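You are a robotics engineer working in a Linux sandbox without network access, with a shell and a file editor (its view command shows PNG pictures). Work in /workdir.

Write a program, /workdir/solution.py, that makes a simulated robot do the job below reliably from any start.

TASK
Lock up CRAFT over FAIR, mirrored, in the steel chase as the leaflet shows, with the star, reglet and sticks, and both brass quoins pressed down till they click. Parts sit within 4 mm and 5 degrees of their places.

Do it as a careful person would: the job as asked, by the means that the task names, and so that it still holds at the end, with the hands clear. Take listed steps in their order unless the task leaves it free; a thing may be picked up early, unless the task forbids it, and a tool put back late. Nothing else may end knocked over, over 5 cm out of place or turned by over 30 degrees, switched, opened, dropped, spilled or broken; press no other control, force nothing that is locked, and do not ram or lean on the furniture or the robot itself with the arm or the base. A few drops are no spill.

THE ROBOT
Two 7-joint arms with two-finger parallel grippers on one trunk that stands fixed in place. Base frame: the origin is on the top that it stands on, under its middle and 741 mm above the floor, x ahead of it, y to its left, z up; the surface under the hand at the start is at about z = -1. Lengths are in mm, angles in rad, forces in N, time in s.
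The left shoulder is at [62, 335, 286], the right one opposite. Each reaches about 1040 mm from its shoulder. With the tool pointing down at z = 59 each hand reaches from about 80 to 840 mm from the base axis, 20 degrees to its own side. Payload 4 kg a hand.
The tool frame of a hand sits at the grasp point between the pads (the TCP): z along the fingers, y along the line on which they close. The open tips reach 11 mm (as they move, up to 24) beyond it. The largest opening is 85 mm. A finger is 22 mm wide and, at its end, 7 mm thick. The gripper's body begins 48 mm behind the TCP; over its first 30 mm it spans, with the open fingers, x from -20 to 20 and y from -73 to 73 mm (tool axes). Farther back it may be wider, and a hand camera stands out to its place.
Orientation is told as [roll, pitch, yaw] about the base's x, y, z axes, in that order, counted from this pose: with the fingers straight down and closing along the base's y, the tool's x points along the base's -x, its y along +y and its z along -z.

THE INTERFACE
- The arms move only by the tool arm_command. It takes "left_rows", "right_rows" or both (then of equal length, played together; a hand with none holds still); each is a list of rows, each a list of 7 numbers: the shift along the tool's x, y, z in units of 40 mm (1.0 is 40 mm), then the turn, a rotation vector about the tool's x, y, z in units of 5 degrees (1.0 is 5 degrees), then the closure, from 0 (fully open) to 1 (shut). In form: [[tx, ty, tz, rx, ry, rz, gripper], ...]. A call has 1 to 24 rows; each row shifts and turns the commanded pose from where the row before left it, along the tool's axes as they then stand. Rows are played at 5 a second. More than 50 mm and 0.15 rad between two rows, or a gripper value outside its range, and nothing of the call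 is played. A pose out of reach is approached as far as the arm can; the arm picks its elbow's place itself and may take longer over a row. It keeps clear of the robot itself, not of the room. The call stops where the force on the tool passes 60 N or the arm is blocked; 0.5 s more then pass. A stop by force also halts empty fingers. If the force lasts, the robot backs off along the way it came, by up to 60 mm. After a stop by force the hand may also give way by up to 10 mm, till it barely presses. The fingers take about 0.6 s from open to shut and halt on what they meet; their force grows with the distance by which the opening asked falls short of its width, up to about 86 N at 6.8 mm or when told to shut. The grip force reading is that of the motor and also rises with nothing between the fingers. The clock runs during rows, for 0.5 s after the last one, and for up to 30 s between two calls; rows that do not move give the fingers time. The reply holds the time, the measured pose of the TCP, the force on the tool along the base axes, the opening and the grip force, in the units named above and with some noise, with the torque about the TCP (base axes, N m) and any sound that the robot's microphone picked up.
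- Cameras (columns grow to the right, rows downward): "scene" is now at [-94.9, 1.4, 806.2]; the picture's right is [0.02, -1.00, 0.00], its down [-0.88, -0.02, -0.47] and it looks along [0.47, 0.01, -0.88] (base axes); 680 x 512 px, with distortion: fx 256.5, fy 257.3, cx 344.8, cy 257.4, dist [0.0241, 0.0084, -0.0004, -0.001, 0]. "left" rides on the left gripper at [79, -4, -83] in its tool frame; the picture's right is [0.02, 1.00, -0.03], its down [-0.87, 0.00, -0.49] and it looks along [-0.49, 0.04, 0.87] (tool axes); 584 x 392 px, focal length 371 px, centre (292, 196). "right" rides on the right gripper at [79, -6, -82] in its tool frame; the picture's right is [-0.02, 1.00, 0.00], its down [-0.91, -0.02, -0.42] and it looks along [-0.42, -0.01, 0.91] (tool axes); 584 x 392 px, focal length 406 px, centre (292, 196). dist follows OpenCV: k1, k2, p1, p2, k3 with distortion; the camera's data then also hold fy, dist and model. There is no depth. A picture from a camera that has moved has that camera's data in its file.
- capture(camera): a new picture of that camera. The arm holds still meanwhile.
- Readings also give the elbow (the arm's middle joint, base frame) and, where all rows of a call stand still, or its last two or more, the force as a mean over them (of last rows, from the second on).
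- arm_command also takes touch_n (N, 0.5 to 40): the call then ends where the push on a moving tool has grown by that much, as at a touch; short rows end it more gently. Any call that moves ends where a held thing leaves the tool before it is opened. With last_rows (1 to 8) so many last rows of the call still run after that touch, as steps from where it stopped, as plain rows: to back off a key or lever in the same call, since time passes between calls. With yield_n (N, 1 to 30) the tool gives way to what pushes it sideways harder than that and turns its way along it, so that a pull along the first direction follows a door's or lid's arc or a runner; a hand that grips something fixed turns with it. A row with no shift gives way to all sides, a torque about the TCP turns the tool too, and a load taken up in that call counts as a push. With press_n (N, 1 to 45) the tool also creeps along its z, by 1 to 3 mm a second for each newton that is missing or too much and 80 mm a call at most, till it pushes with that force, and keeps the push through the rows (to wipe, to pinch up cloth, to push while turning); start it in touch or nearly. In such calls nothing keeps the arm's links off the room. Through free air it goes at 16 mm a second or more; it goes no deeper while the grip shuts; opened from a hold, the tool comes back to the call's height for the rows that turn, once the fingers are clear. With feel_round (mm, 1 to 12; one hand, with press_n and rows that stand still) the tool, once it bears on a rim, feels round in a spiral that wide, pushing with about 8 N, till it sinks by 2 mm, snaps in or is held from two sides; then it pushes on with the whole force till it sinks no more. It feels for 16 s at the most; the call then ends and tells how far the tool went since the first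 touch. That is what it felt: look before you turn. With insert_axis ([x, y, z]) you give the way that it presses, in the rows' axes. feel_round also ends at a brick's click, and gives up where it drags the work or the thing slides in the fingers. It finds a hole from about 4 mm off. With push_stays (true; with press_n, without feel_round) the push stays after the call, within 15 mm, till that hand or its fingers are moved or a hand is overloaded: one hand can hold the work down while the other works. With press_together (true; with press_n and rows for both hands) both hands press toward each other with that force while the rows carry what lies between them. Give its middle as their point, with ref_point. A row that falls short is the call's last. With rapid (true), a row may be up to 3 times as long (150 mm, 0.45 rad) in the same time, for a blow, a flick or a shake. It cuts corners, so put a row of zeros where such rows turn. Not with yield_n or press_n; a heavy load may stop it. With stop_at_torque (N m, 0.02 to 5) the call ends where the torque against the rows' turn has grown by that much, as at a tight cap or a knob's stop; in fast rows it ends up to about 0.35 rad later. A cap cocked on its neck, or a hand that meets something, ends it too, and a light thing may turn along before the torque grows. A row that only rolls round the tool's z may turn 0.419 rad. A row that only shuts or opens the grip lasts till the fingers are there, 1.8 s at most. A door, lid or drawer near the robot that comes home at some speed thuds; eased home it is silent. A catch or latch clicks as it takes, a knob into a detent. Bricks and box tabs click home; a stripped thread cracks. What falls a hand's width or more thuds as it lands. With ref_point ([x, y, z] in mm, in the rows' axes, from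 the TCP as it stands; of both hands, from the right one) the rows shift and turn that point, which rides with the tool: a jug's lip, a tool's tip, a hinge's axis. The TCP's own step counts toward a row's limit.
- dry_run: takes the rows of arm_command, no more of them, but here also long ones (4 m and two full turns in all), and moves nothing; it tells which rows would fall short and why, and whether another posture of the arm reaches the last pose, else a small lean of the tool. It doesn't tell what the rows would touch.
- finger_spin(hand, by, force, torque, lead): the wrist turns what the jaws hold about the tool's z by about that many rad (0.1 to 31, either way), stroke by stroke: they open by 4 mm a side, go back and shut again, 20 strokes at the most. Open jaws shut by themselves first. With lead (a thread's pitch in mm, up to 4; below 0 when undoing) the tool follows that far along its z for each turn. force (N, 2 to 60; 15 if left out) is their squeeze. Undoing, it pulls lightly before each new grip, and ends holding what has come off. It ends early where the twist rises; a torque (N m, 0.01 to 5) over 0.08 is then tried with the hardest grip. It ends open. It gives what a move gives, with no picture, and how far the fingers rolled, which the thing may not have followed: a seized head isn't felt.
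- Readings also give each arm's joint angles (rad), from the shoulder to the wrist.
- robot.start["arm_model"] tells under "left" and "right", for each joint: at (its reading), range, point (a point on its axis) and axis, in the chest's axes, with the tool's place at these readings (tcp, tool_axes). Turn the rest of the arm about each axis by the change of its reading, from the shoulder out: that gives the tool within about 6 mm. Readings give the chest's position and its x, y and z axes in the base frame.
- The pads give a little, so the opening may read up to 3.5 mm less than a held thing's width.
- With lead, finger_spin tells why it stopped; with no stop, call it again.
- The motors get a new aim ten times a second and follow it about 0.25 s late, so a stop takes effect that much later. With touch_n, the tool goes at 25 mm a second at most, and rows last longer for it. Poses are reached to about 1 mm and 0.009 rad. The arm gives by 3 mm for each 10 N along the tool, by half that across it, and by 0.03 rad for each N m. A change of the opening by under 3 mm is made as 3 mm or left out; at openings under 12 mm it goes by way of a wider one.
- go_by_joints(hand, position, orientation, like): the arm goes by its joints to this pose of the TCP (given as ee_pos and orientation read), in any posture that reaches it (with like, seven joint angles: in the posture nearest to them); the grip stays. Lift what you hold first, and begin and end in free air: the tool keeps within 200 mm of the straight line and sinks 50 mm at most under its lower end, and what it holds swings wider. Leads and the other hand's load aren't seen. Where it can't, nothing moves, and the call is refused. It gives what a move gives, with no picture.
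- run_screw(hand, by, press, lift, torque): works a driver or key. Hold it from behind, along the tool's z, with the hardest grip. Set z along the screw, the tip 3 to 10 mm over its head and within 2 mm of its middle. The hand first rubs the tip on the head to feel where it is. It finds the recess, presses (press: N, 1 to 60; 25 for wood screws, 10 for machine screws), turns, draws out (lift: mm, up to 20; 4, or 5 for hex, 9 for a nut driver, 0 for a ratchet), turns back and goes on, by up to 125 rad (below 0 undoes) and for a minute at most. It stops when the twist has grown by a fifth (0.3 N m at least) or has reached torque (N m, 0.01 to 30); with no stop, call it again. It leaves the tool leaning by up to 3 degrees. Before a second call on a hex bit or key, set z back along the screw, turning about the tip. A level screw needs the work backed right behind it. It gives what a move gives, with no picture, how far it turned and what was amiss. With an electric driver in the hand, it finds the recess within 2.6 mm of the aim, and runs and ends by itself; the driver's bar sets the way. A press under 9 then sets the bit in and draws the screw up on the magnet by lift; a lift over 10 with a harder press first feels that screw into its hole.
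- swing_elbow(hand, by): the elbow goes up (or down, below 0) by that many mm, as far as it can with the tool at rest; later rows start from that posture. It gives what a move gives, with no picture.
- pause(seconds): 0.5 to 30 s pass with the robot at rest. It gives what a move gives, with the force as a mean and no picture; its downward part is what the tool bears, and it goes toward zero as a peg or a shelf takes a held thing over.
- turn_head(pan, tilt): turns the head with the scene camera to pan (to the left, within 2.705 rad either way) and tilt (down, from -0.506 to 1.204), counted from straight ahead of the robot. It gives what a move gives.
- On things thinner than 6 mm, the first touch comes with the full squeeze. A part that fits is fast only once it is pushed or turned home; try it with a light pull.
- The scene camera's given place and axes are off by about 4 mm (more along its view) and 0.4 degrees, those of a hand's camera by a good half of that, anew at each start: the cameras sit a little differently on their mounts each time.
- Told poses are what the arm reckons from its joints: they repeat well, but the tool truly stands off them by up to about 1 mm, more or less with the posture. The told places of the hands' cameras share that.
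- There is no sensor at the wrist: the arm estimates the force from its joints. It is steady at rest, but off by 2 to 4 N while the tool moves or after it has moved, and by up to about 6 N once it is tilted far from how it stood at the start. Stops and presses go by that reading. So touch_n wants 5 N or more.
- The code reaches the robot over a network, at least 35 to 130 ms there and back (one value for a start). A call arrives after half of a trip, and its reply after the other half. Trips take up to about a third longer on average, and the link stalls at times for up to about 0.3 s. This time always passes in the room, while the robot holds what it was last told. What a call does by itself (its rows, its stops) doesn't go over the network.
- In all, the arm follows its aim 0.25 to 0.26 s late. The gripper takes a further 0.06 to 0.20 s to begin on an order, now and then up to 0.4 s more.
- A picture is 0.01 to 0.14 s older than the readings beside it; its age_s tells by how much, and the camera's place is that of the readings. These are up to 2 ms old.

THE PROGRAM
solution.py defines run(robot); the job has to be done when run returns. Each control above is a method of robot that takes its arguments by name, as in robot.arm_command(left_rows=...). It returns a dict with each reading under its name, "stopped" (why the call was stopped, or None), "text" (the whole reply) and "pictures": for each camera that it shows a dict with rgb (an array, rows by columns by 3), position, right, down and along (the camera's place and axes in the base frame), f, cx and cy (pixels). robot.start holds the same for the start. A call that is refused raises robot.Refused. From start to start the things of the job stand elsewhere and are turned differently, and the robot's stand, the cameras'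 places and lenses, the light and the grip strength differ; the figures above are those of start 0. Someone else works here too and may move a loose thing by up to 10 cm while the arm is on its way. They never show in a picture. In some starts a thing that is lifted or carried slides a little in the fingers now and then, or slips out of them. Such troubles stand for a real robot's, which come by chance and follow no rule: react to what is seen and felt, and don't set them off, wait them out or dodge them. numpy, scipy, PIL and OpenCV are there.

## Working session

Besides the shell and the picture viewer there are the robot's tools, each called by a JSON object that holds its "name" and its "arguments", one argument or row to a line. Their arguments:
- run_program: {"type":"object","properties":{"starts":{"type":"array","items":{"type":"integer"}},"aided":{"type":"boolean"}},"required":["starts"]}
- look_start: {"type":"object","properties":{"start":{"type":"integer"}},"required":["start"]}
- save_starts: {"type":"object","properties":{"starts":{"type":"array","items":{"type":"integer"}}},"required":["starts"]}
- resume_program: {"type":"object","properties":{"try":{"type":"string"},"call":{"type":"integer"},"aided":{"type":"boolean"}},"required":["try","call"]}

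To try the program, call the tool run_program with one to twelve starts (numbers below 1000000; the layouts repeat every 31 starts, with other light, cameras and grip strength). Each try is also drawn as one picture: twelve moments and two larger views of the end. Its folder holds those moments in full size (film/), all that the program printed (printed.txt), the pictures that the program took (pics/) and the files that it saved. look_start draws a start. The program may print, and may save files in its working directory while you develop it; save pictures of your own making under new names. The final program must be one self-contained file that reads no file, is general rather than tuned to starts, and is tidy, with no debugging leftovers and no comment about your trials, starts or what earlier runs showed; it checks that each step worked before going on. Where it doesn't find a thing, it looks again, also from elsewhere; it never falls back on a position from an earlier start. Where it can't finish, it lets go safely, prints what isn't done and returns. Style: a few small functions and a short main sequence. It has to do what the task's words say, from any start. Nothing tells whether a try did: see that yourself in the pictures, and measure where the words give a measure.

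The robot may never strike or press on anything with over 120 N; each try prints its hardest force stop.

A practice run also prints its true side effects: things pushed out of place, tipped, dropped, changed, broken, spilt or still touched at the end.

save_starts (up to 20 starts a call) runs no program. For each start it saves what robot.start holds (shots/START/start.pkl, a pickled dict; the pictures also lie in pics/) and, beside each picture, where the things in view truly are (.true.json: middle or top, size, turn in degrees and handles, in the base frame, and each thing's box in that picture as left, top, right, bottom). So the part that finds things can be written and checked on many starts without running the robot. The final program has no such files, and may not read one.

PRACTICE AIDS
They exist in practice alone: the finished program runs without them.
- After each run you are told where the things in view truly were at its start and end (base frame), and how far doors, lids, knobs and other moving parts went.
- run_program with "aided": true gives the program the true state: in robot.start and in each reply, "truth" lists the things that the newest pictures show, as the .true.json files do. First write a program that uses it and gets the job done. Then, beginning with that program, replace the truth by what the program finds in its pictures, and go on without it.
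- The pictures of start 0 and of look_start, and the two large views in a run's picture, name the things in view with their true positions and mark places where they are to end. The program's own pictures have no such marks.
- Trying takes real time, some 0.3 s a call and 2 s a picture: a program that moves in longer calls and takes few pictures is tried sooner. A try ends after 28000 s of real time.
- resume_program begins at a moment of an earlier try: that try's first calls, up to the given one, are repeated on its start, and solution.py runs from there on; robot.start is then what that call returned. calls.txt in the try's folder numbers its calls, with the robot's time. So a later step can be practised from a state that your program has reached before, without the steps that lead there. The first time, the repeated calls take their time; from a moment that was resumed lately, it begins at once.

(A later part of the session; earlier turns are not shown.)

```bash
cd /workdir && ls && wc -l src/* && cat src/a_head.py src/b_picture.py src/d_parts.py src/d_see.py
```

```text
ba.py
ba2.py
build.sh
dev.py
ed.py
exp_base.py
explore_base.py
lay.py
mkset.py
mont.py
pics
pix.py
rl.py
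runs
shots
solution.py
src
start0
t1.py
t10.py
t11.py
t12.py
t13.py
t2.py
t3.py
t4.py
t5.py
t6.py
t7.py
t8.py
t9.py
t_scene.py
tab.py
tmp
tr.py
vis.py
  102 src/a_head.py
   98 src/b_picture.py
   56 src/c_edges.py
   67 src/d_parts.py
   22 src/d_q_net.py
  170 src/d_see.py
  127 src/e_hand.py
   74 src/f_plan.py
  202 src/g_bench.py
  173 src/h_grip.py
  184 src/i_job.py
   28 src/z_log.py
 1303 total
"""Locks up CRAFT over FAIR, mirrored, in the steel chase.

Lengths are in mm and angles in degrees. A pose is [x, y, z, yaw, roll, pitch], a frame is its
4 x 4 matrix. The forme's frame lies on the table under the inner corner at the head and left
of the chase, with x along the lines of type and y toward the head. Sizes of the chase and the
parts are nominal and go with one scale, which is measured.
"""
import itertools
from contextlib import suppress
from dataclasses import dataclass, replace
from functools import lru_cache

import cv2
import numpy as np
from scipy.ndimage import map_coordinates
from scipy.optimize import least_squares
from scipy.spatial.transform import Rotation
from scipy.special import softmax

FLOOR, WALL = 4, 19
WELL = [(0, 0), (159.6, 0), (159.6, -20.8), (172.8, -20.8), (172.8, -68.8), (159.6, -68.8),
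        (159.6, -104), (110.8, -104), (110.8, -117.2), (34.4, -117.2), (34.4, -104), (0, -104)]
RIM = [(-15, 15), (184, 15), (184, -128.4), (-15, -128.4)]
FLANGE = [(-22.7, 22.7), (191.7, 22.7), (191.7, -136.1), (-22.7, -136.1)]
MIDDLE = np.array([84.5, -56.7, 0])

# The leaflet's sheet, and its drawings, titles and border as (x, y, width, height, darkness).
SHEET, SHEET_SLOPE = (447, 320), 60
PRINT = [(-145, 200, 112, 72, .55), (-2, 200, 112, 72, .3), (141, 200, 112, 72, .35),
         (-145, 59, 112, 72, .35), (-2, 73, 112, 72, .7), (141, 66, 130, 96, .7),
         (-98, 301, 228, 20, .45), (140, 136, 134, 14, .45),
         (0, 160, *SHEET, -.3), (0, 335, 500, 30, .5)]

SHOULDER = {"left": np.array([60., 330, 286]), "right": np.array([60., -330, 286])}
UPPER_ARM, FOREARM, WRIST = 421, 314, 310
# How far the fingers reach down a part, open beyond its width and shut below it.
BITE, GAPE, SQUEEZE = 7.5, 12, 4.5
HOVER = 52
DOWN = np.diag([-1., 1, -1, 1])


class Trouble(Exception):
    """A step did not work; it may work after a fresh look."""


# ---------------------------------------------------------------- geometry

def frame(pose):
    """The frames of one or more poses; missing angles are zero."""
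    pose = np.asarray(pose, float)
    pose = np.concatenate([pose, np.zeros(pose.shape[:-1] + (6 - pose.shape[-1],))], -1)
    out = np.tile(np.eye(4), pose.shape[:-1] + (1, 1))
    out[..., :3, :3] = Rotation.from_euler("ZXY", pose[..., 3:], degrees=True).as_matrix()
    out[..., :3, 3] = pose[..., :3]
    return out


def pose_of(at):
    angles = Rotation.from_matrix(at[..., :3, :3]).as_euler("ZXY", degrees=True)
    return np.concatenate([at[..., :3, 3], angles], -1)


def carry(at, points):
    """Points given in one or more frames, told in the outer frame."""
    points = np.asarray(points, float)
    origin = at[..., None, :3, 3] if points.ndim > 1 else at[..., :3, 3]
    return points @ np.swapaxes(at[..., :3, :3], -1, -2) + origin


def raised(pose, by):
    return pose + np.array([0, 0, by, 0, 0, 0])


def length(vectors):
    return np.linalg.norm(vectors, axis=-1)


def heading(vectors):
    return np.degrees(np.arctan2(vectors[..., 1], vectors[..., 0]))


def wrap(angle, period=360):
    return (angle + period / 2) % period - period / 2


def grid(*axes):
    return np.stack(np.meshgrid(*axes, indexing="ij"), -1).reshape(-1, len(axes)).astype(float)


def climb(score, best, steps, halvings=4):
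    """Pattern search from a guess; score rates many rows at once."""
    moves = grid(*[(0, -step, step) if step else (0,) for step in steps])
    for _ in range(60):
        values = score(best + moves)
        best = best + moves[values.argmax()]
        if values.argmax() == 0:
            if not halvings:
                break
            moves, halvings = moves / 2, halvings - 1
    return best, values.max()


# ---------------------------------------------------------------- pictures

class Picture:
    """An undistorted picture with its camera's frame; hidden marks what the fingers cover."""

    def __init__(self, data):
        self.lens = np.array([[data["f"], 0, data["cx"]],
                              [0, data.get("fy", data["f"]), data["cy"]], [0, 0, 1]], float)
        self.rgb = np.asarray(data["rgb"], np.float32)
        if "dist" in data:
            self.rgb = cv2.undistort(self.rgb, self.lens, np.array(data["dist"], float))
        self.camera = np.eye(4)
        self.camera[:3] = np.transpose([data[k] for k in ("right", "down", "along", "position")])
        self.grey = np.log(self.rgb.mean(2) + 20)
        self.hidden = np.zeros(self.grey.shape, np.uint8)

    def project(self, points, camera=None):
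        camera = self.camera if camera is None else camera
        local = (points - camera[:3, 3]) @ camera[:3, :3] @ self.lens.T
        return local[..., :2] / np.maximum(local[..., 2:], 1)

    def ground(self, pixels, z):
        """Where the rays through the pixels meet the height z."""
        rays = np.insert(pixels, 2, 1, -1) @ np.linalg.inv(self.lens).T @ self.camera[:3, :3].T
        return self.camera[:3, 3] + rays * (z - self.camera[2, 3]) / np.minimum(rays[..., 2:], -.01)

    def per_mm(self):
        return self.lens[0, 0] / self.camera[2, 3]

    def shows(self, points):
        return sample(1 - self.hidden, self.project(points), 0) > 0

    def paint(self, image, points, value=1, border=1):
        """Fills the outline of the points in an image of this picture's size."""
        depth = (points - self.camera[:3, 3]) @ self.camera[:3, 2:3] - 30
        ahead = depth[:, 0] > 0
        share = depth[ahead] / (depth[ahead] - depth[~ahead, None])
        points = np.vstack([points[ahead], *(points[ahead] + share * (points[~ahead, None] - points[ahead]))])
        if len(points):
            hull = cv2.convexHull(np.int32(self.project(points).round()))
            cv2.fillConvexPoly(image, hull, value)
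            cv2.polylines(image, [hull], True, value, border)


def sample(image, pixels, order=1):
    return map_coordinates(image, [pixels[..., 1], pixels[..., 0]], order=order)


def blurred(image, sigma):
    return cv2.GaussianBlur(image, (0, 0), sigma)


def filtered(image, operation, span):
    return cv2.morphologyEx(image, operation, np.ones((int(span) | 1,) * 2))


def ramp(values, low, high):
    return np.clip((values - low) / (high - low), 0, 1)


# ---------------------------------------------------------------- seeing the chase and the leaflet

def match_pattern(picture, grey, points, darkness, guesses):
    """The [x, y, z, yaw, scale] at which a pattern of light and dark fits best, and how well."""
    grey, pattern = blurred(grey, 1.2), (darkness.mean() - darkness) / darkness.std()

    def score(rows):
        pixels = picture.project(carry(frame(rows[:, :4]), points * rows[:, 4, None, None]))
        seen = sample(grey, np.clip(pixels, 0, np.array(grey.shape[::-1]) - 1))
        return (seen * pattern).mean(1) / (seen.std(1) + .05)

    return max((climb(score, guess, (8, 8, 0, 4, .03))
                for guess in guesses[np.argsort(-score(guesses))[:8]]), key=lambda found: found[1])


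def spot_chase(picture, guesses):
    """The chase as a dark oblong on the light table; the guesses are for its middle."""
    for spacing in (14, 3.5):
        points = grid(np.arange(-126, 127, spacing), np.arange(-98, 99, spacing), [FLOOR])
        dark = (np.abs(points[:, :2]) < (109, 81)).all(1).astype(float)
        guesses, score = match_pattern(picture, picture.grey, points, dark, np.atleast_2d(guesses))
    return guesses, score


def spot_leaflet(picture, chase):
    """The middle of the leaflet's lower edge; it faces one of the long sides of the chase."""
    flat = grid(np.arange(-246, 247, 12), np.arange(4, 341, 12), [0])
    dark = sum(shade * ramp(np.array([w, h]) / 2 - np.abs(flat[:, :2] - (x, y)), -6, 6).prod(1)
               for x, y, w, h, shade in PRINT)
    guesses = [[*carry(frame([*chase[:3], yaw]), [x, y, 0]), yaw + turn, .93]
               for yaw in (chase[3], chase[3] + 180)
               for x, y, turn in grid(range(-140, 141, 20), range(110, 291, 20), range(-24, 25, 8))]
    detail = picture.grey - blurred(picture.grey, 8)
    evened = .3 * detail / (np.sqrt(blurred(detail ** 2, 8)) + .05)
    return match_pattern(picture, evened, carry(frame([0, 0, 0, 0, SHEET_SLOPE]), flat), dark,
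                         np.array(guesses))


# ---------------------------------------------------------------- parts

WIDTHS = {"C": 27.9, "R": 30.8, "A": 32.6, "F": 25.1, "T": 26.5, "I": 14.3, "star": 40,
          "O": 34, "S": 29.3}
# The bodies, whose middles are the parts' origins; faces and ribs stand on top of them.
SIZES = {**{kind: (width, 40, 18) for kind, width in WIDTHS.items()},
         "reglet": (144.4, 8, 15), "short stick": (88.8, 12, 15), "long stick": (156.8, 12, 15),
         "short quoin": (47.3, 15, 15), "long quoin": (75.7, 15, 15)}
SPARE = ("O", "S")
# The outlines of the raised, mirrored faces, as x, y, x, y and so on in half millimetres.
FACES = {
    "A": [(-9, 35, -27, -35, -12, -35, -9, -26, 9, -26, 12, -35, 27, -35, 9, 35)],
    "C": [(0, 35, -12, 32, -19, 23, -22, 6, -9, 6, -7, 15, 0, 19, 6, 14, 8, 0, 6, -14, 0, -19, -7, -15,
           -9, -7, -22, -7, -19, -23, -12, -32, 0, -35, 11, -32, 19, -22, 23, -7, 23, 7, 19, 22, 11, 32)],
    "F": [(-20, 35, -20, 19, 4, 19, 4, 6, -16, 6, -16, -9, 4, -9, 4, -35, 20, -35, 20, 35)],
    "I": [(-10, 35, -10, -35, 10, -35, 10, 35)],
    "O": [(0, 35, -13, 32, -22, 25, -28, 9, -28, -9, -22, -25, -13, -32, 0, -35, 13, -32, 22, -25,
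           28, -9, 28, 9, 22, 25, 13, 32),
          (0, 19, 9, 14, 12, 0, 9, -14, 0, -19, -9, -14, -12, 0, -9, 14)],
    "R": [(-6, 35, -15, 32, -21, 26, -24, 14, -22, 2, -14, -7, -25, -35, -8, -35, 3, -12, 9, -12,
           9, -35, 25, -35, 25, 35), (-4, 18, 9, 18, 9, 6, -4, 6, -7, 12)],
    "S": [(0, 35, -13, 31, -20, 22, -22, 13, -9, 13, -3, 19, 4, 17, 3, 11, -13, 6, -21, -1, -24, -14,
           -17, -29, 0, -35, 17, -29, 24, -11, 10, -11, 5, -19, -6, -18, -5, -11, 10, -6, 19, 0,
           23, 16, 15, 30)],
    "T": [(-21, 35, -21, 18, -7, 18, -7, -35, 7, -35, 7, 18, 21, 18, 21, 35)],
    "star": [(np.exp(1j * np.pi * np.arange(16) / 8) * np.tile([36, 19], 8)).view(float)]}
UPRIGHT, ON_SIDE, ON_END = (0, 0), (89.9, 0), (0, 90)
CUBE = grid(*[(-.5, .5)] * 3)


@lru_cache(None)
def shape(kind):
    """A part's materials, the corners of its convex pieces, and its face's outlines in layers."""
    size = SIZES[kind]
    if kind in WIDTHS:
        layers = [[np.insert(np.reshape(line, (-1, 2)) / 2, 2, z, 1) for line in FACES[kind]]
                  for z in (9.5, 13)]
        return ("wood", "star" if kind == "star" else "ink"), [CUBE * size], layers
    if "quoin" in kind:
        wedge = np.r_[CUBE * (size[0], 15, 6) + (0, 0, 4.5), CUBE * (size[0] - 3, 9.5, 15)]
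        return ("brass",), [wedge, CUBE * (.6 * size[0], 6.5, 6) + (0, 0, 10.5)], []
    return ("red" if kind == "reglet" else "brown",), [CUBE * size], []


def bounds(kind):
    """The corners of the box round a part, from the lowest to the highest."""
    crest = 4 if kind in WIDTHS else 6 if "quoin" in kind else 0
    return CUBE * SIZES[kind] + (CUBE + .5) * (0, 0, crest)


def resting_height(kind, rest):
    return -carry(frame([0, 0, 0, 0, *rest]), bounds(kind))[:, 2].min()


@dataclass(eq=False)
class Part:
    """A thing as it was seen; sure tells that it was wholly in view and fitted well."""
    kind: str
    pose: np.ndarray
    scale: float
    score: float = 0
    sure: bool = False

    def corners(self, margin=0):
        return carry(frame(self.pose), bounds(self.kind) * self.scale + 2 * margin * CUBE)


# ---------------------------------------------------------------- seeing parts

TUNE = dict(blur=.7, edge=.5, area=.1, any=.3, face=1, due=.25)


def outline_map(image, seen, blur):
    """A map whose sum over a shape is the length of outline along which the image rises inward."""
    slope = np.array(np.gradient(blurred(image, blur) - blurred(image, 3 * blur))) * blur
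    slope *= seen / (blurred(filtered(np.hypot(*slope), cv2.MORPH_DILATE, 4 * blur), blur) + .012)
    return np.float32(-np.gradient(slope[0], axis=0) - np.gradient(slope[1], axis=1))


def features(picture):
    """Each pixel's darkness, redness and yellowness: as they are, against wide and narrow
    surroundings, and as a mean nearby."""
    r, g, b = np.moveaxis(np.log(blurred(picture.rgb, .8) + 8), -1, 0)
    plain = np.dstack([4.5 - g, r - g, g - b])
    wide, narrow = (plain - filtered(blurred(plain, 1.2), cv2.MORPH_OPEN, span * picture.per_mm())
                    for span in (65, 16))
    return np.dstack([plain, wide, narrow, blurred(wide, 5 * picture.per_mm())])


@lru_cache(2)
def materials(picture):
    """For each pixel, the chances of the materials."""
    hidden = np.tanh(features(picture) @ FIRST_LAYER[:, 1:].T + FIRST_LAYER[:, 0])
    return np.float32(softmax(hidden @ SECOND_LAYER[:, 1:].T + SECOND_LAYER[:, 0], -1))


def warmth(picture):
    """High on the wooden floor, low on the table."""
    return np.log(blurred(picture.rgb, 1) + 12) @ np.float32([1, 0, -1])


class Patch:
    """A square of a picture about a point, with pixels of a given size, to try parts against."""

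    def __init__(self, picture, point, pixel, others=()):
        depth = max(60, (point - picture.camera[:3, 3]) @ picture.camera[:3, 2])
        zoom, half, crop = depth / picture.lens[0, 0] / pixel, int(150 / pixel), np.eye(3)
        crop[:2] = np.c_[np.eye(2) * zoom, half - zoom * picture.project(point)]
        self.view, self.pixel = crop @ picture.lens @ np.linalg.inv(picture.camera)[:3], pixel
        self.eye, size = picture.camera[:3, 3], (2 * half, 2 * half)
        seen = np.float32(1 - picture.hidden)
        for other in others:
            picture.paint(seen, other.corners(), 0)
        self.seen = cv2.warpAffine(seen, crop[:2], size)
        (r, g, b), chances = (
            [cv2.warpAffine(layer, crop[:2], size, borderMode=cv2.BORDER_REPLICATE) for layer in cv2.split(image)]
            for image in (np.log(blurred(picture.rgb, .5) + 12), materials(picture)))
        body, ruddy, inky = (outline_map(image, self.seen, max(1, zoom, TUNE["blur"] / pixel)) * pixel * TUNE["edge"]
                             for image in (r - b - .3 * g, r - g, -g - .7 * (r - b)))
        area = dict(zip(MATERIALS, np.float32(chances) * self.seen * TUNE["area"] * pixel ** 2))
        standing = TUNE["any"] * sum(area.values()) - (1 + TUNE["any"]) * area["ground"]
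        self.maps = {name: (ruddy if name == "red" else body) + standing + (1 - TUNE["any"]) * area[name]
                     for name in MATERIALS}
        self.maps.update(ink=inky + TUNE["face"] * (area["ink"] - area["wood"]), star=ruddy + TUNE["face"] * (area["red"] - area["wood"]))

    def scores(self, kind, at, slack):
        """How well outline and colour of a part fit, for each shift by up to slack pixels."""
        def flat(points):
            local = points @ view[:, :3].T + view[:, 3]
            return np.int32((local[:, :2] / local[:, 2:] - slack) * 16)

        (stuffs, pieces, face), view = shape(kind), self.view @ at
        masks = np.zeros((2, *np.subtract(self.seen.shape, 2 * slack)), np.uint8)
        for piece in pieces:
            cv2.fillConvexPoly(masks[0], cv2.convexHull(flat(piece)), 1, shift=4)
        for layer in face:
            cv2.fillPoly(masks[1], [flat(line) for line in layer], 1, shift=4)
        if (self.eye - at[:3, 3]) @ at[:3, 2] < 0:
            masks[1] &= ~masks[0]
        masks[0] |= masks[1]
        total = np.zeros((2 * slack + 1,) * 2)
        for mask, material in zip(masks, stuffs):
            x, y, w, h = cv2.boundingRect(mask)
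            if w:
                mask, window = mask[y:y + h, x:x + w], np.s_[y:y + h + 2 * slack, x:x + w + 2 * slack]
                lines, _ = cv2.findContours(mask, cv2.RETR_LIST, cv2.CHAIN_APPROX_TC89_L1)
                due = TUNE["edge"] * TUNE["due"] * self.pixel * sum(cv2.arcLength(line, True) for line in lines) / int(mask.sum())
                total += cv2.matchTemplate(self.maps[material][window] - due * self.seen[window],
                                           np.float32(mask), cv2.TM_CCORR)
        return total

    def slide(self, kind, pose, scale, slack):
        """The part, slid on its level to where it fits best."""
        scores = self.scores(kind, frame(pose) * [scale, scale, scale, 1], slack)
        u, v, w = self.view @ [*pose[:3], 1]
        row, column = np.unravel_index(scores.argmax(), scores.shape)
        level = np.c_[self.view[:, :2], self.view[:, 2:] @ [pose[2], 1]]
        x, y, w = np.linalg.solve(level, [u / w + column - slack, v / w + row - slack, 1])
        return Part(kind, np.array([x / w, y / w, *pose[2:]]), scale, scores.max())

    def refine(self, part, scale):
        """The part, slid, turned and sized till it fits best; spare letters have sizes of their own."""
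        def varied(turn, size):
            other = self.slide(part.kind, part.pose + [0, 0, 0, turn, 0, 0], size, 8)
            other.score -= (300 if part.kind in SPARE else 2000) * (size / scale - 1) ** 2
            return other

        part = varied(0, scale)
        for turn, grow in ((4, 0), (0, .05), (2, 0), (0, .03), (1, 0), (0, .015), (.5, 0)):
            if turn or part.kind in WIDTHS:
                part = best_of(part, varied(turn, part.scale + grow), varied(-turn, part.scale - grow))
        return part


def best_of(*parts):
    return max(parts, key=lambda part: part.score)


def identify(picture, point, choices, scale, others=()):
    """The part that best explains the picture near a point; choices are (kind, rest)."""
    rough, patch = [], Patch(picture, point, 1.8, others)
    for kind, rest in choices:
        yaws, slack = (range(0, 180, 5), 32) if SIZES[kind][0] > 80 else (range(0, 360, 12), 14)
        poses = grid(*zip(point[:2]), [resting_height(kind, rest) * scale], yaws, *zip(rest))
        rough += [best_of(*(patch.slide(kind, pose, scale, slack) for pose in half))
                  for half in np.split(poses, 2)]
    patch = Patch(picture, point, .6, others)
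    fine = [patch.refine(part, scale) for part in sorted(rough, key=lambda part: -part.score)[:9]]
    part = best_of(*fine); part.second=min([(f.kind,round(float(part.score-f.score))) for f in fine if f.kind!=part.kind],key=lambda f:f[1],default=None) #DEV
    return best_of(*fine)


def in_clear_view(picture, part):
    """Whether the part is wholly in view, with the table around it."""
    ring = np.zeros_like(picture.hidden)
    picture.paint(ring, part.corners(6))
    picture.paint(ring, part.corners(2), 0)
    pixels = picture.project(part.corners(3))
    if (pixels < 0).any() or (pixels > ring.shape[::-1]).any() or picture.hidden[ring > 0].mean() > .15:
        return False
    return np.median(warmth(picture)[ring > 0]) < .6


def find_parts(picture, known, choices, scale):
    """What lies in the picture apart from the known parts."""
    per_mm, stands = picture.per_mm(), 1 - materials(picture)[..., 0]
    floor = filtered(warmth(picture) + picture.hidden, cv2.MORPH_OPEN, 70 * per_mm) * (1 - picture.hidden)
    marks = (stands * (1 - picture.hidden) * (filtered(floor, cv2.MORPH_DILATE, 20 * per_mm) < .6)
             * (length(picture.ground(np.dstack(np.indices(r.shape)[::-1]), 0) - picture.camera[:3, 3]) < 650))
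    marks, found = filtered(marks, cv2.MORPH_OPEN, 4 * per_mm), []
    for _ in range(20):
        for part in known + found:
            picture.paint(marks, part.corners(6), 0)
        _, most, _, pixel = cv2.minMaxLoc(blurred(marks, 10 * per_mm))
        if most < .2:
            break
        point = picture.ground(np.array(pixel), 10)
        part = identify(picture, point, choices, scale, known + found)
        if length(part.pose[:2] - point[:2]) > 20:
            part = best_of(part, identify(picture, part.pose[:3], choices, scale, known + found))
        if part.score > 45 and not any(overlap(part, other) for other in known + found):
            part.sure = part.score > 65 and in_clear_view(picture, part)
            found.append(part)
        else:
            cv2.circle(marks, pixel, int(22 * per_mm), 0, -1)
    return found


def overlap(a, b):
    hulls = [cv2.convexHull(np.float32(part.corners(-1)[:, :2])) for part in (a, b)]
    return cv2.intersectConvexConvex(*hulls)[0] > 20


USUAL = ([(kind, UPRIGHT) for kind in SIZES] + [("short quoin", ON_SIDE), ("long quoin", ON_SIDE)]
         + [(kind, rest) for kind in SPARE for rest in (ON_SIDE, ON_END, (180, 0))])
```

```bash
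cd /workdir && cat src/e_hand.py src/f_plan.py src/g_bench.py
```

```text
# ---------------------------------------------------------------- hands

def tip(opening):
    """How far the fingertips reach beyond the TCP."""
    return np.sqrt(57.5 ** 2 - (opening / 2 - 5.5) ** 2) - 33


def finger_balls(opening):
    """The finger on the +y side as balls (x, y, z, radius) in the hand's frame."""
    y, z = opening / 2, -tip(opening)
    return np.array([(x, y + 3.5, z + 3.5, 3.5) for x in (-8, -3, 3, 8)]
                    + [(x, y + 6.5, z + up, 6.5) for x in (-5, 5) for up in (13, 23, 33)]
                    + [(0, y + 18, z + 55, 18), (0, 50, 68, 22)])


def hand_balls(opening):
    body = [(0, 0, z, 43) for z in range(120, 330, 40)] + [(0, 0, 75, 28), (42, 0, 95, 18)]
    camera = [(-83, 0, 98, 23), (-62, -28, 148, 25), (-62, 28, 148, 25)]
    return np.vstack([finger_balls(opening), finger_balls(opening) * (1, -1, 1, 1), body, camera])


def divide(poses, step=40, turn=8):
    """Poses along the straight legs through the given ones, without the first."""
    legs = []
    for a, b in zip(poses[:-1], poses[1:]):
        count = max(1, length(b[:3] - a[:3]) / step, np.abs(b[3:] - a[3:]).sum() / turn)
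        legs.append(np.linspace(a, b, int(np.ceil(count)) + 1)[1:])
    return np.vstack(legs)


class Hand:
    """One arm. In the hand's frame the fingers point to -z and close along y, and the camera
    is on the -x side. Told heights are shifted so that the table is at z = 0."""

    def __init__(self, robot, name):
        self.robot, self.name, self.reply = robot, name, robot.start
        self.shoulder, self.side = SHOULDER[name], np.sign(SHOULDER[name][1])
        self.shift, self.mount_error = np.zeros(3), np.eye(4)
        self.grip, self.clicks = None, 0
        self.opening, self.aim = 85, self.unwound(self.measured())
        self.mount = np.linalg.inv(frame(self.aim)) @ Picture(robot.start["pictures"][name]).camera
        self.home = self.unwound(np.array([330, 540 * self.side, 340, 180 + 38 * self.side, 0, 0]))

    def reading(self, what):
        return np.array(self.reply[f"{self.name}_{what}"])

    def measured(self):
        turn = Rotation.from_euler("xyz", self.reading("orientation"))
        return np.r_[self.reading("ee_pos") + self.shift, turn.as_euler("ZXY", degrees=True)]

    def wrist(self, poses):
        """The wrist's place, counted from the shoulder."""
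        return carry(frame(poses), [0, 0, WRIST]) - self.shoulder

    def twist(self, poses):
        """The hand's turn against the arm; the last joint allows nearly 0 to 360."""
        return poses[..., 3] - heading(self.wrist(poses))

    def unwound(self, poses):
        poses = np.array(poses, float)
        poses[..., 3] -= self.twist(poses) // 360 * 360
        return poses

    def rows(self, path):
        frames = frame([self.aim, *path]) @ DOWN
        steps = np.linalg.inv(frames[:-1]) @ frames[1:]
        turns = Rotation.from_matrix(steps[:, :3, :3]).as_rotvec(degrees=True)
        closure = np.full(len(steps), 1 - self.opening / 85)
        return {f"{self.name}_rows": np.c_[steps[:, :3, 3] / 40, turns / 5, closure].tolist()}

    def trust_reading(self, share):
        """Draws the pose that is believed to be commanded toward the measured one."""
        miss = self.measured() - self.aim
        self.aim = self.aim + share * np.r_[miss[:3], wrap(miss[3:])]

    def move(self, *poses, step=40, **options):
        """Goes through the poses; tells whether it arrived without a stop."""
        path = np.vstack([divide([self.aim, *poses], step), poses[-1]])
        for first in range(0, len(path), 24):
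            self.reply = self.robot.arm_command(**self.rows(path[first:first + 24]), **options)
            self.aim = path[first:first + 24][-1]
            self.clicks += "click" in self.reply["text"]
            if self.grip and not self.holds():
                self.trust_reading(1)
                raise Trouble(f"the {self.grip.part.kind} has left the fingers")
            if self.reply["stopped"] or "out of reach" in self.reply["text"]:
                self.trust_reading(1)
                return False
        return True

    def follow(self, path):
        if not self.move(*path):
            raise Trouble(f"the {self.name} hand stopped on its way: {self.reply['stopped']}")
        self.trust_reading(.3)

    def can_follow(self, path):
        try:
            text = self.robot.dry_run(**self.rows(path))["text"]
            if "fall short" in text: print('   dry', self.name, text[text.find("(row"):][:70]) #DEV
            return "fall short" not in text
        except self.robot.Refused:
            return False

    def holds(self):
        return self.grip is not None and self.reading("finger_gap") > self.grip.width - 2.5

    def balls(self):
        """The hand with what it holds."""
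        return hand_balls(self.opening) if self.grip is None else self.grip.balls()

    def set_opening(self, opening):
        self.opening = float(np.clip(opening, 0, 85))
        self.move(self.aim)

    def capture(self):
        picture = Picture(self.robot.capture(camera=self.name)["pictures"][self.name])
        picture.camera = frame(self.shift) @ picture.camera @ self.mount_error
        picture.hand, gap = frame(self.measured()), self.reading("finger_gap")
        y, z = gap / 2, -tip(gap)
        pad = [(y, z), (y + 7, z), (y + 14, z + 7), (y + 14, z + 45), (y, z + 45)]
        links = [(y, z + 40), (y + 34, z + 38), (70, 62), (10, 62)]
        for side, (outline, half) in itertools.product((-1, 1), ((pad, 11), (links, 17))):
            corners = [(x, side * y, z) for y, z in outline for x in (-half, half)]
            picture.paint(picture.hidden, carry(picture.hand, corners), border=7)
        return picture


# ---------------------------------------------------------------- planning

def solid(at, low, high, margin):
    """An obstacle: a box in a frame, grown by a margin."""
    low, high = np.array(low, float), np.array(high, float)
    return np.linalg.inv(at @ frame((low + high) / 2)), (high - low) / 2, margin


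ROBOT = [solid(frame([60, 330, 0]), (0, 0, 0), (0, 0, 400), 56),
         solid(frame([60, -330, 0]), (0, 0, 0), (0, 0, 400), 56),
         solid(frame([10, 0, 0, 0, 0, -8]), (0, 0, 0), (0, 0, 850), 32),
         solid(np.eye(4), (-130, -20, 0), (60, 20, 100), 15),
         solid(np.eye(4), (-20, -20, 0), (20, 20, 30), 35)]
TABLE = solid(np.eye(4), (-2000, -2000, -100), (2000, 2000, 0), 0)


def distance(points, solids):
    nearest = np.full(points.shape[:-1], 1000.)
    for inverse, half, margin in solids:
        beyond = np.abs(points @ inverse[:3, :3].T + inverse[:3, 3]) - half
        inside = np.minimum(beyond.max(-1), 0)
        nearest = np.minimum(nearest, length(np.maximum(beyond, 0)) + inside - margin)
    return nearest


def room(hand, poses, balls, solids):
    """The clearance of hand and forearm at each pose; negative also where it is out of reach."""
    frames, wrist = frame(poses), hand.wrist(poses)
    reach, bearing = length(wrist), np.radians(heading(wrist))
    bend = np.arccos(np.clip((reach ** 2 + FOREARM ** 2 - UPPER_ARM ** 2) / (2 * reach * FOREARM),
                             -1, 1))
    slope = np.arcsin(wrist[:, 2] / reach) - bend
    forearm = np.c_[np.cos(slope) * np.cos(bearing), np.cos(slope) * np.sin(bearing), np.sin(slope)]
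    arm = hand.shoulder + wrist[:, None] - forearm[:, None] * np.array([[60], [120], [180]])
    clear = np.minimum((distance(carry(frames, balls[:, :3]), solids) - balls[:, 3]).min(1),
                       distance(arm, solids).min(1) - 50)
    possible = ((252 < reach) & (reach < 726) & (np.abs(hand.twist(poses) - 180) < 168)
                & ((forearm * frames[:, :3, 2]).sum(1) < .37))
    return np.where(possible, clear, -100)


def route(hand, start, goal, balls, solids):
    """A clear path that swings round the arm's base, by a detour if need be, or None."""
    def polar(pose):
        arm, bearing = pose[:2] - hand.shoulder[:2], heading(hand.wrist(pose))
        return np.r_[length(arm), 8 * (bearing + wrap(heading(arm) - bearing)), pose[2:]]

    a, b, dice = polar(start), polar(goal), np.random.default_rng(0)
    tight = min(0, room(hand, start[None], balls, solids)[0])
    for spread in np.linspace(0, 1, 150):
        detour = [a + share * (b - a) + dice.uniform((-200, -300, 0, -90, 0, -40),
                                                     (200, 300, 250, 90, 0, 40)) * spread
                  for share in (np.sort(dice.random(2)) if spread else ())]
        path = divide([a, *detour, b], 30)
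        angle = np.radians(path[:, 1] / 8)
        path[:, :2] = hand.shoulder[:2] + path[:, :1] * np.c_[np.cos(angle), np.sin(angle)]
        needed = np.where(np.arange(len(path)) < 3, tight, 0)
        if (room(hand, path, balls, solids) >= needed).all():
            return path
    return None


def coarse(path, count=7):
    """A few poses of a path, enough for a dry run."""
    return path[::-1][::int(np.ceil(len(path) / count))][::-1]


def effort(hand, poses):
    """A cost that favours an easy posture near the present one."""
    return (np.abs(hand.twist(poses) - 180) / 150 + np.abs(poses[:, 3] - hand.aim[3]) / 400
            + np.abs(length(hand.wrist(poses)) - 450) / 250 + np.abs(poses[:, 5]) / 40
            + length(poses[:, :3] - hand.aim[:3]) / 600)


# ---------------------------------------------------------------- the bench

class Bench:
    """The hands, and what is known of the things on the table."""

    def __init__(self, robot):
        self.robot, self.hands = robot, [Hand(robot, name) for name in SHOULDER]
        self.fixed, self.loose = list(ROBOT), []
        self.forme, self.scale, self.scene = frame([0, 0, -100]), 1, None
        self.dice, self.whim = np.random.default_rng(0), 0

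    def in_forme(self, x, y, z, *angles):
        return self.forme @ frame([x * self.scale, y * self.scale, z * self.scale, *angles])

    def middle(self):
        return self.in_forme(*MIDDLE)[:3, 3]

    def on_table(self, points):
        return (sample(warmth(self.scene), self.scene.project(points)) < .55) & self.scene.shows(points)

    def chase(self):
        return [solid(self.forme, np.r_[outline[3], 0] * self.scale, np.r_[outline[1], top] * self.scale, 0)
                for outline, top in ((FLANGE, FLOOR), (RIM, FLOOR + 22))]

    def solids(self, hand, but=None):
        """What a hand has to keep clear of."""
        parts = [solid(frame(part.pose), *bounds(part.kind)[[0, -1]] * part.scale, 0 if part.sure else 3)
                 for part in self.loose if part is not but]
        busy = [solid(frame(other.aim), (-60, -30, 100), (0, 30, 400), 50)
                for other in self.hands if other is not hand and other.grip]
        return [TABLE, *self.fixed, *self.chase(), *parts, *busy]

    def ranked(self, options):
        """The options by their first item, a cost; after failures chance has a say."""
        return sorted(options, key=lambda option: option[0] + self.whim * self.dice.random())

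    def can_follow(self, hand, path, alone=True):
        for other in self.hands:
            if alone and other is not hand and not other.grip:
                self.park(other)
        return hand.can_follow(path)

    def reach(self, hand, pose):
        """Brings a hand to the pose, with the other one out of the way, if that can be done."""
        path = route(hand, hand.aim, pose, hand.balls(), self.solids(hand))
        if path is None or not self.can_follow(hand, coarse(path), pose is not hand.home):
            print('   no way', hand.name, path is None, hand.aim.round(), pose.round()) #DEV
            return False
        hand.follow(path)
        return True

    def go(self, hand, pose):
        if not self.reach(hand, pose):
            raise Trouble(f"the {hand.name} hand finds no way")

    def park(self, hand):
        if length(hand.aim - hand.home) > 10:
            self.go(hand, hand.home)

    def look(self, point, away, hands=None, yaw=None):
        """A picture of a point from about that far above it, by one of the hands."""
        options = []
        for hand in hands or self.hands:
            poses = grid([0], [0], [0], np.arange(0, 360, 20) + (yaw or 0), [0], (-20, 0, 12, 24, 45, 60))
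            poses[:, :3] = point - carry(frame(poses), carry(hand.mount, [0, -.08 * away, away]))
            poses = hand.unwound(poses)
            sights = carry(frame(poses), hand.mount[:3, 3]) - point
            free = distance(point + sights[:, None] * np.linspace(.15, .9, 12)[:, None], self.fixed).min(1)
            good = (room(hand, poses, hand_balls(85), self.solids(hand)) > 12) & (free > 5)
            costs = (effort(hand, poses) + np.degrees(np.arccos(sights[:, 2] / length(sights))) / 15
                     + ramp(free, 50, 0) * 4 + (0 if yaw is None else np.abs(wrap(poses[:, 3] - yaw)) / 20))
            options += [(cost, hand, pose) for cost, pose in zip(costs[good], poses[good])]
        for _, hand, pose in self.ranked(options)[:12]:
            hand.opening = hand.opening if hand.grip else 85
            if self.reach(hand, pose):
                return hand.capture()
        raise Trouble("a place cannot be looked at")

    def follow_chase(self, picture, spread):
        """Corrects the place of the chase, which slides easily; tells whether it was seen."""
        x, y, _, yaw = pose_of(self.forme)[:4]
        fit, share = fit_chase([picture], np.r_[x, y, yaw, self.scale, np.zeros(6)],
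                               np.r_[spread, spread, spread / 2, np.zeros(7)], (8, 5, 3, 2))
        print('   chase', (fit[:3] - (x, y, yaw)).round(2), round(share, 2)) #DEV
        if share > .45:
            self.forme = frame([*fit[:2], 0, fit[2]])
        return share > .3

    def view_chase(self, hand):
        """A picture of the whole chase, which is sought farther off if it has been moved."""
        for away in (280, 480, 280, 480, 280):
            picture = self.look(self.middle(), away, [hand])
            if self.follow_chase(picture, 3) and away < 400:
                return picture
            guesses = np.r_[self.middle(), pose_of(self.forme)[3], self.scale]
            rough, fit = spot_chase(picture, guesses + grid(*[range(-120, 121, 20)] * 2, [0], range(-45, 46, 15), [0]))
            if fit > .5:
                self.forme = frame(rough[:4]) @ frame(-MIDDLE * self.scale)
        raise Trouble("the chase is not seen")

    def hide_fixtures(self, picture):
        ball = grid(*[(-1, 0, 1)] * 3)
        for inverse, half, margin in self.fixed:
            corners = 2 * half * CUBE[:, None] + margin * ball / np.maximum(length(ball), 1)[:, None]
            picture.paint(picture.hidden, carry(np.linalg.inv(inverse), corners.reshape(-1, 3)))
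        for shoulder in SHOULDER.values():
            picture.paint(picture.hidden, shoulder * (1, 1, 0) + CUBE * (108, 108, 16))
        outline = np.vstack([np.insert(line, 2, z, 1) for line, z in ((FLANGE, 0), (FLANGE, FLOOR), (RIM, WALL))])
        picture.paint(picture.hidden, carry(self.forme, outline * self.scale), border=3)

    def take_stock(self, picture, choices=USUAL):
        """Brings the list of loose parts up to date with a picture."""
        self.hide_fixtures(picture)
        kept = []
        for part in self.loose:
            if not in_clear_view(picture, part):
                kept.append(part)
            elif part.sure:
                again = Patch(picture, part.pose[:3], .6).refine(part, self.scale)
                kept += [part] * bool(again.score > .7 * part.score and length(again.pose - part.pose) < 5)
        new = find_parts(picture, [part for part in kept if part.sure], choices, self.scale)
        print('   saw', [(p.kind, p.pose[[0,1,3,4,5]].round().astype(int).tolist(), round(p.score), bool(p.sure), p.second) for p in new]) #DEV
        self.loose = [part for part in kept if not any(overlap(part, other) for other in new)] + new

    def search(self, kinds, near, choices=USUAL):
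        """Looks over the table, outward from a point, till all these kinds are known."""
        unseen = self.middle() + grid(range(-800, 801, 30), range(-800, 801, 30), [0])
        unseen = unseen[self.on_table(unseen) & (distance(unseen, self.fixed + self.chase()) > 15)]
        for _ in range(22):
            known = [part.kind for part in self.loose if part.sure]
            if all(known.count(kind) >= kinds.count(kind) for kind in kinds) or not len(unseen):
                return
            hints = [length(unseen - part.pose[:3]) < 30 for part in self.loose if not part.sure]
            weights = np.exp(-length(unseen - near) / 180) * (1 + 10 * np.any(hints, 0))
            close = length(unseen - unseen[:, None]) < 150
            best = (close @ weights).argmax()
            point = np.average(unseen[close[best]], 0, weights[close[best]])
            point = unseen[length(unseen - point).argmin()]
            seen = length(unseen - point) < 50
            print('  search', point.round()) #DEV
            with suppress(Trouble):
                picture = self.look(point, 400)
                framed = picture.shows(unseen[:, None] + CUBE * (60, 60, 0)).all(1)
                self.take_stock(picture, choices)
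                seen |= framed & picture.shows(unseen)
            unseen = unseen[~seen]


def straighten(hand):
    """Brings an arm home in a plain posture with the elbow up."""
    hand.move(np.r_[400, 380 * hand.side, 400, hand.aim[3:]])
    way = hand.side * hand.robot.start["arm_model"][hand.name]["axis"][0][2]
    hand.reply = hand.robot.go_by_joints(
        hand=hand.name, position=[*hand.home[:2].tolist(), 400],
        orientation=[0, 0, float(np.radians(wrap(hand.home[3])))],
        like=[float(.66 * way), .15, 0, 1.45, 0, 1.55, 0])
    hand.aim = hand.unwound(hand.measured())
    hand.follow([hand.home])


def find_fixtures(bench):
    """Finds the chase and the leaflet roughly, with the head's camera."""
    bench.scene = Picture(bench.robot.capture(camera="scene")["pictures"]["scene"])
    chase, chase_fit = spot_chase(bench.scene, grid(range(150, 701, 25), range(-400, 401, 25), [-4],
                                                    range(0, 180, 15), [1.06]))
    (x, y, _, yaw, size), leaflet_fit = spot_leaflet(bench.scene, chase)
    print('fixtures', chase, chase_fit, x, y, yaw, size, leaflet_fit) #DEV
    if chase_fit < .4 or leaflet_fit < .3:
        raise Trouble("the chase and the leaflet are not seen")
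    bench.fixed = [*ROBOT, solid(frame([x, y, 0, yaw, SHEET_SLOPE]), (-SHEET[0] / 2 * size, 0, -190),
                                 (SHEET[0] / 2 * size, SHEET[1] * size, 0), 10)]
    bench.scale = chase[4]
    bench.forme = frame([*chase[:2], 0, yaw + wrap(chase[3] - yaw, 180)]) @ frame(-MIDDLE * bench.scale)


def calibrate(bench, hand):
    """Feels the height of the chase's floor, and measures chase and camera from several sides."""
    middle, yaw = bench.middle(), pose_of(bench.forme)[3]
    ahead = heading(middle - hand.shoulder) + 180
    above = hand.unwound([*middle[:2], 70, ahead + wrap(yaw - ahead, 90), 0, 0])
    hand.opening = 14
    bench.go(hand, above)
    hand.follow([raised(above, -25)])
    if hand.move(raised(above, -62), step=1.5, touch_n=5):
        raise Trouble("the floor of the chase is not felt")
    error = FLOOR * bench.scale + tip(14) - hand.measured()[2]
    hand.shift[2] += error
    hand.aim = raised(hand.aim, error)
    hand.follow([raised(above, 30)])
    pictures = [bench.look(carry(frame([*middle, ahead + turn]), [0, aside, 0]), away, [hand], ahead + turn)
                for away, aside, turn in ((360, -130, -130), (360, 130, -130), (240, 0, -40), (340, -120, 50),
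                                          (340, 120, 50), (240, 0, 135))]
    rough, _ = spot_chase(pictures[0], [*middle, yaw, bench.scale])
    guess = np.r_[carry(frame(rough[:4]), -MIDDLE * rough[4])[:2], rough[3:], np.zeros(6)]
    fit, share = fit_chase(pictures, guess, np.array([10, 10, 5, .1, 3, 3, 8, .5, .5, .5]), (10, 7, 4, 3, 2, 2))
    print('calibrated', hand.name, hand.shift, rough, fit, fit[3].round(3), share) #DEV
    if share < .6:
        raise Trouble("the chase is not seen clearly")
    bench.forme, bench.scale = frame([*fit[:2], 0, fit[2]]), fit[3]
    hand.mount_error = hand.mount_error @ frame(fit[4:])
```

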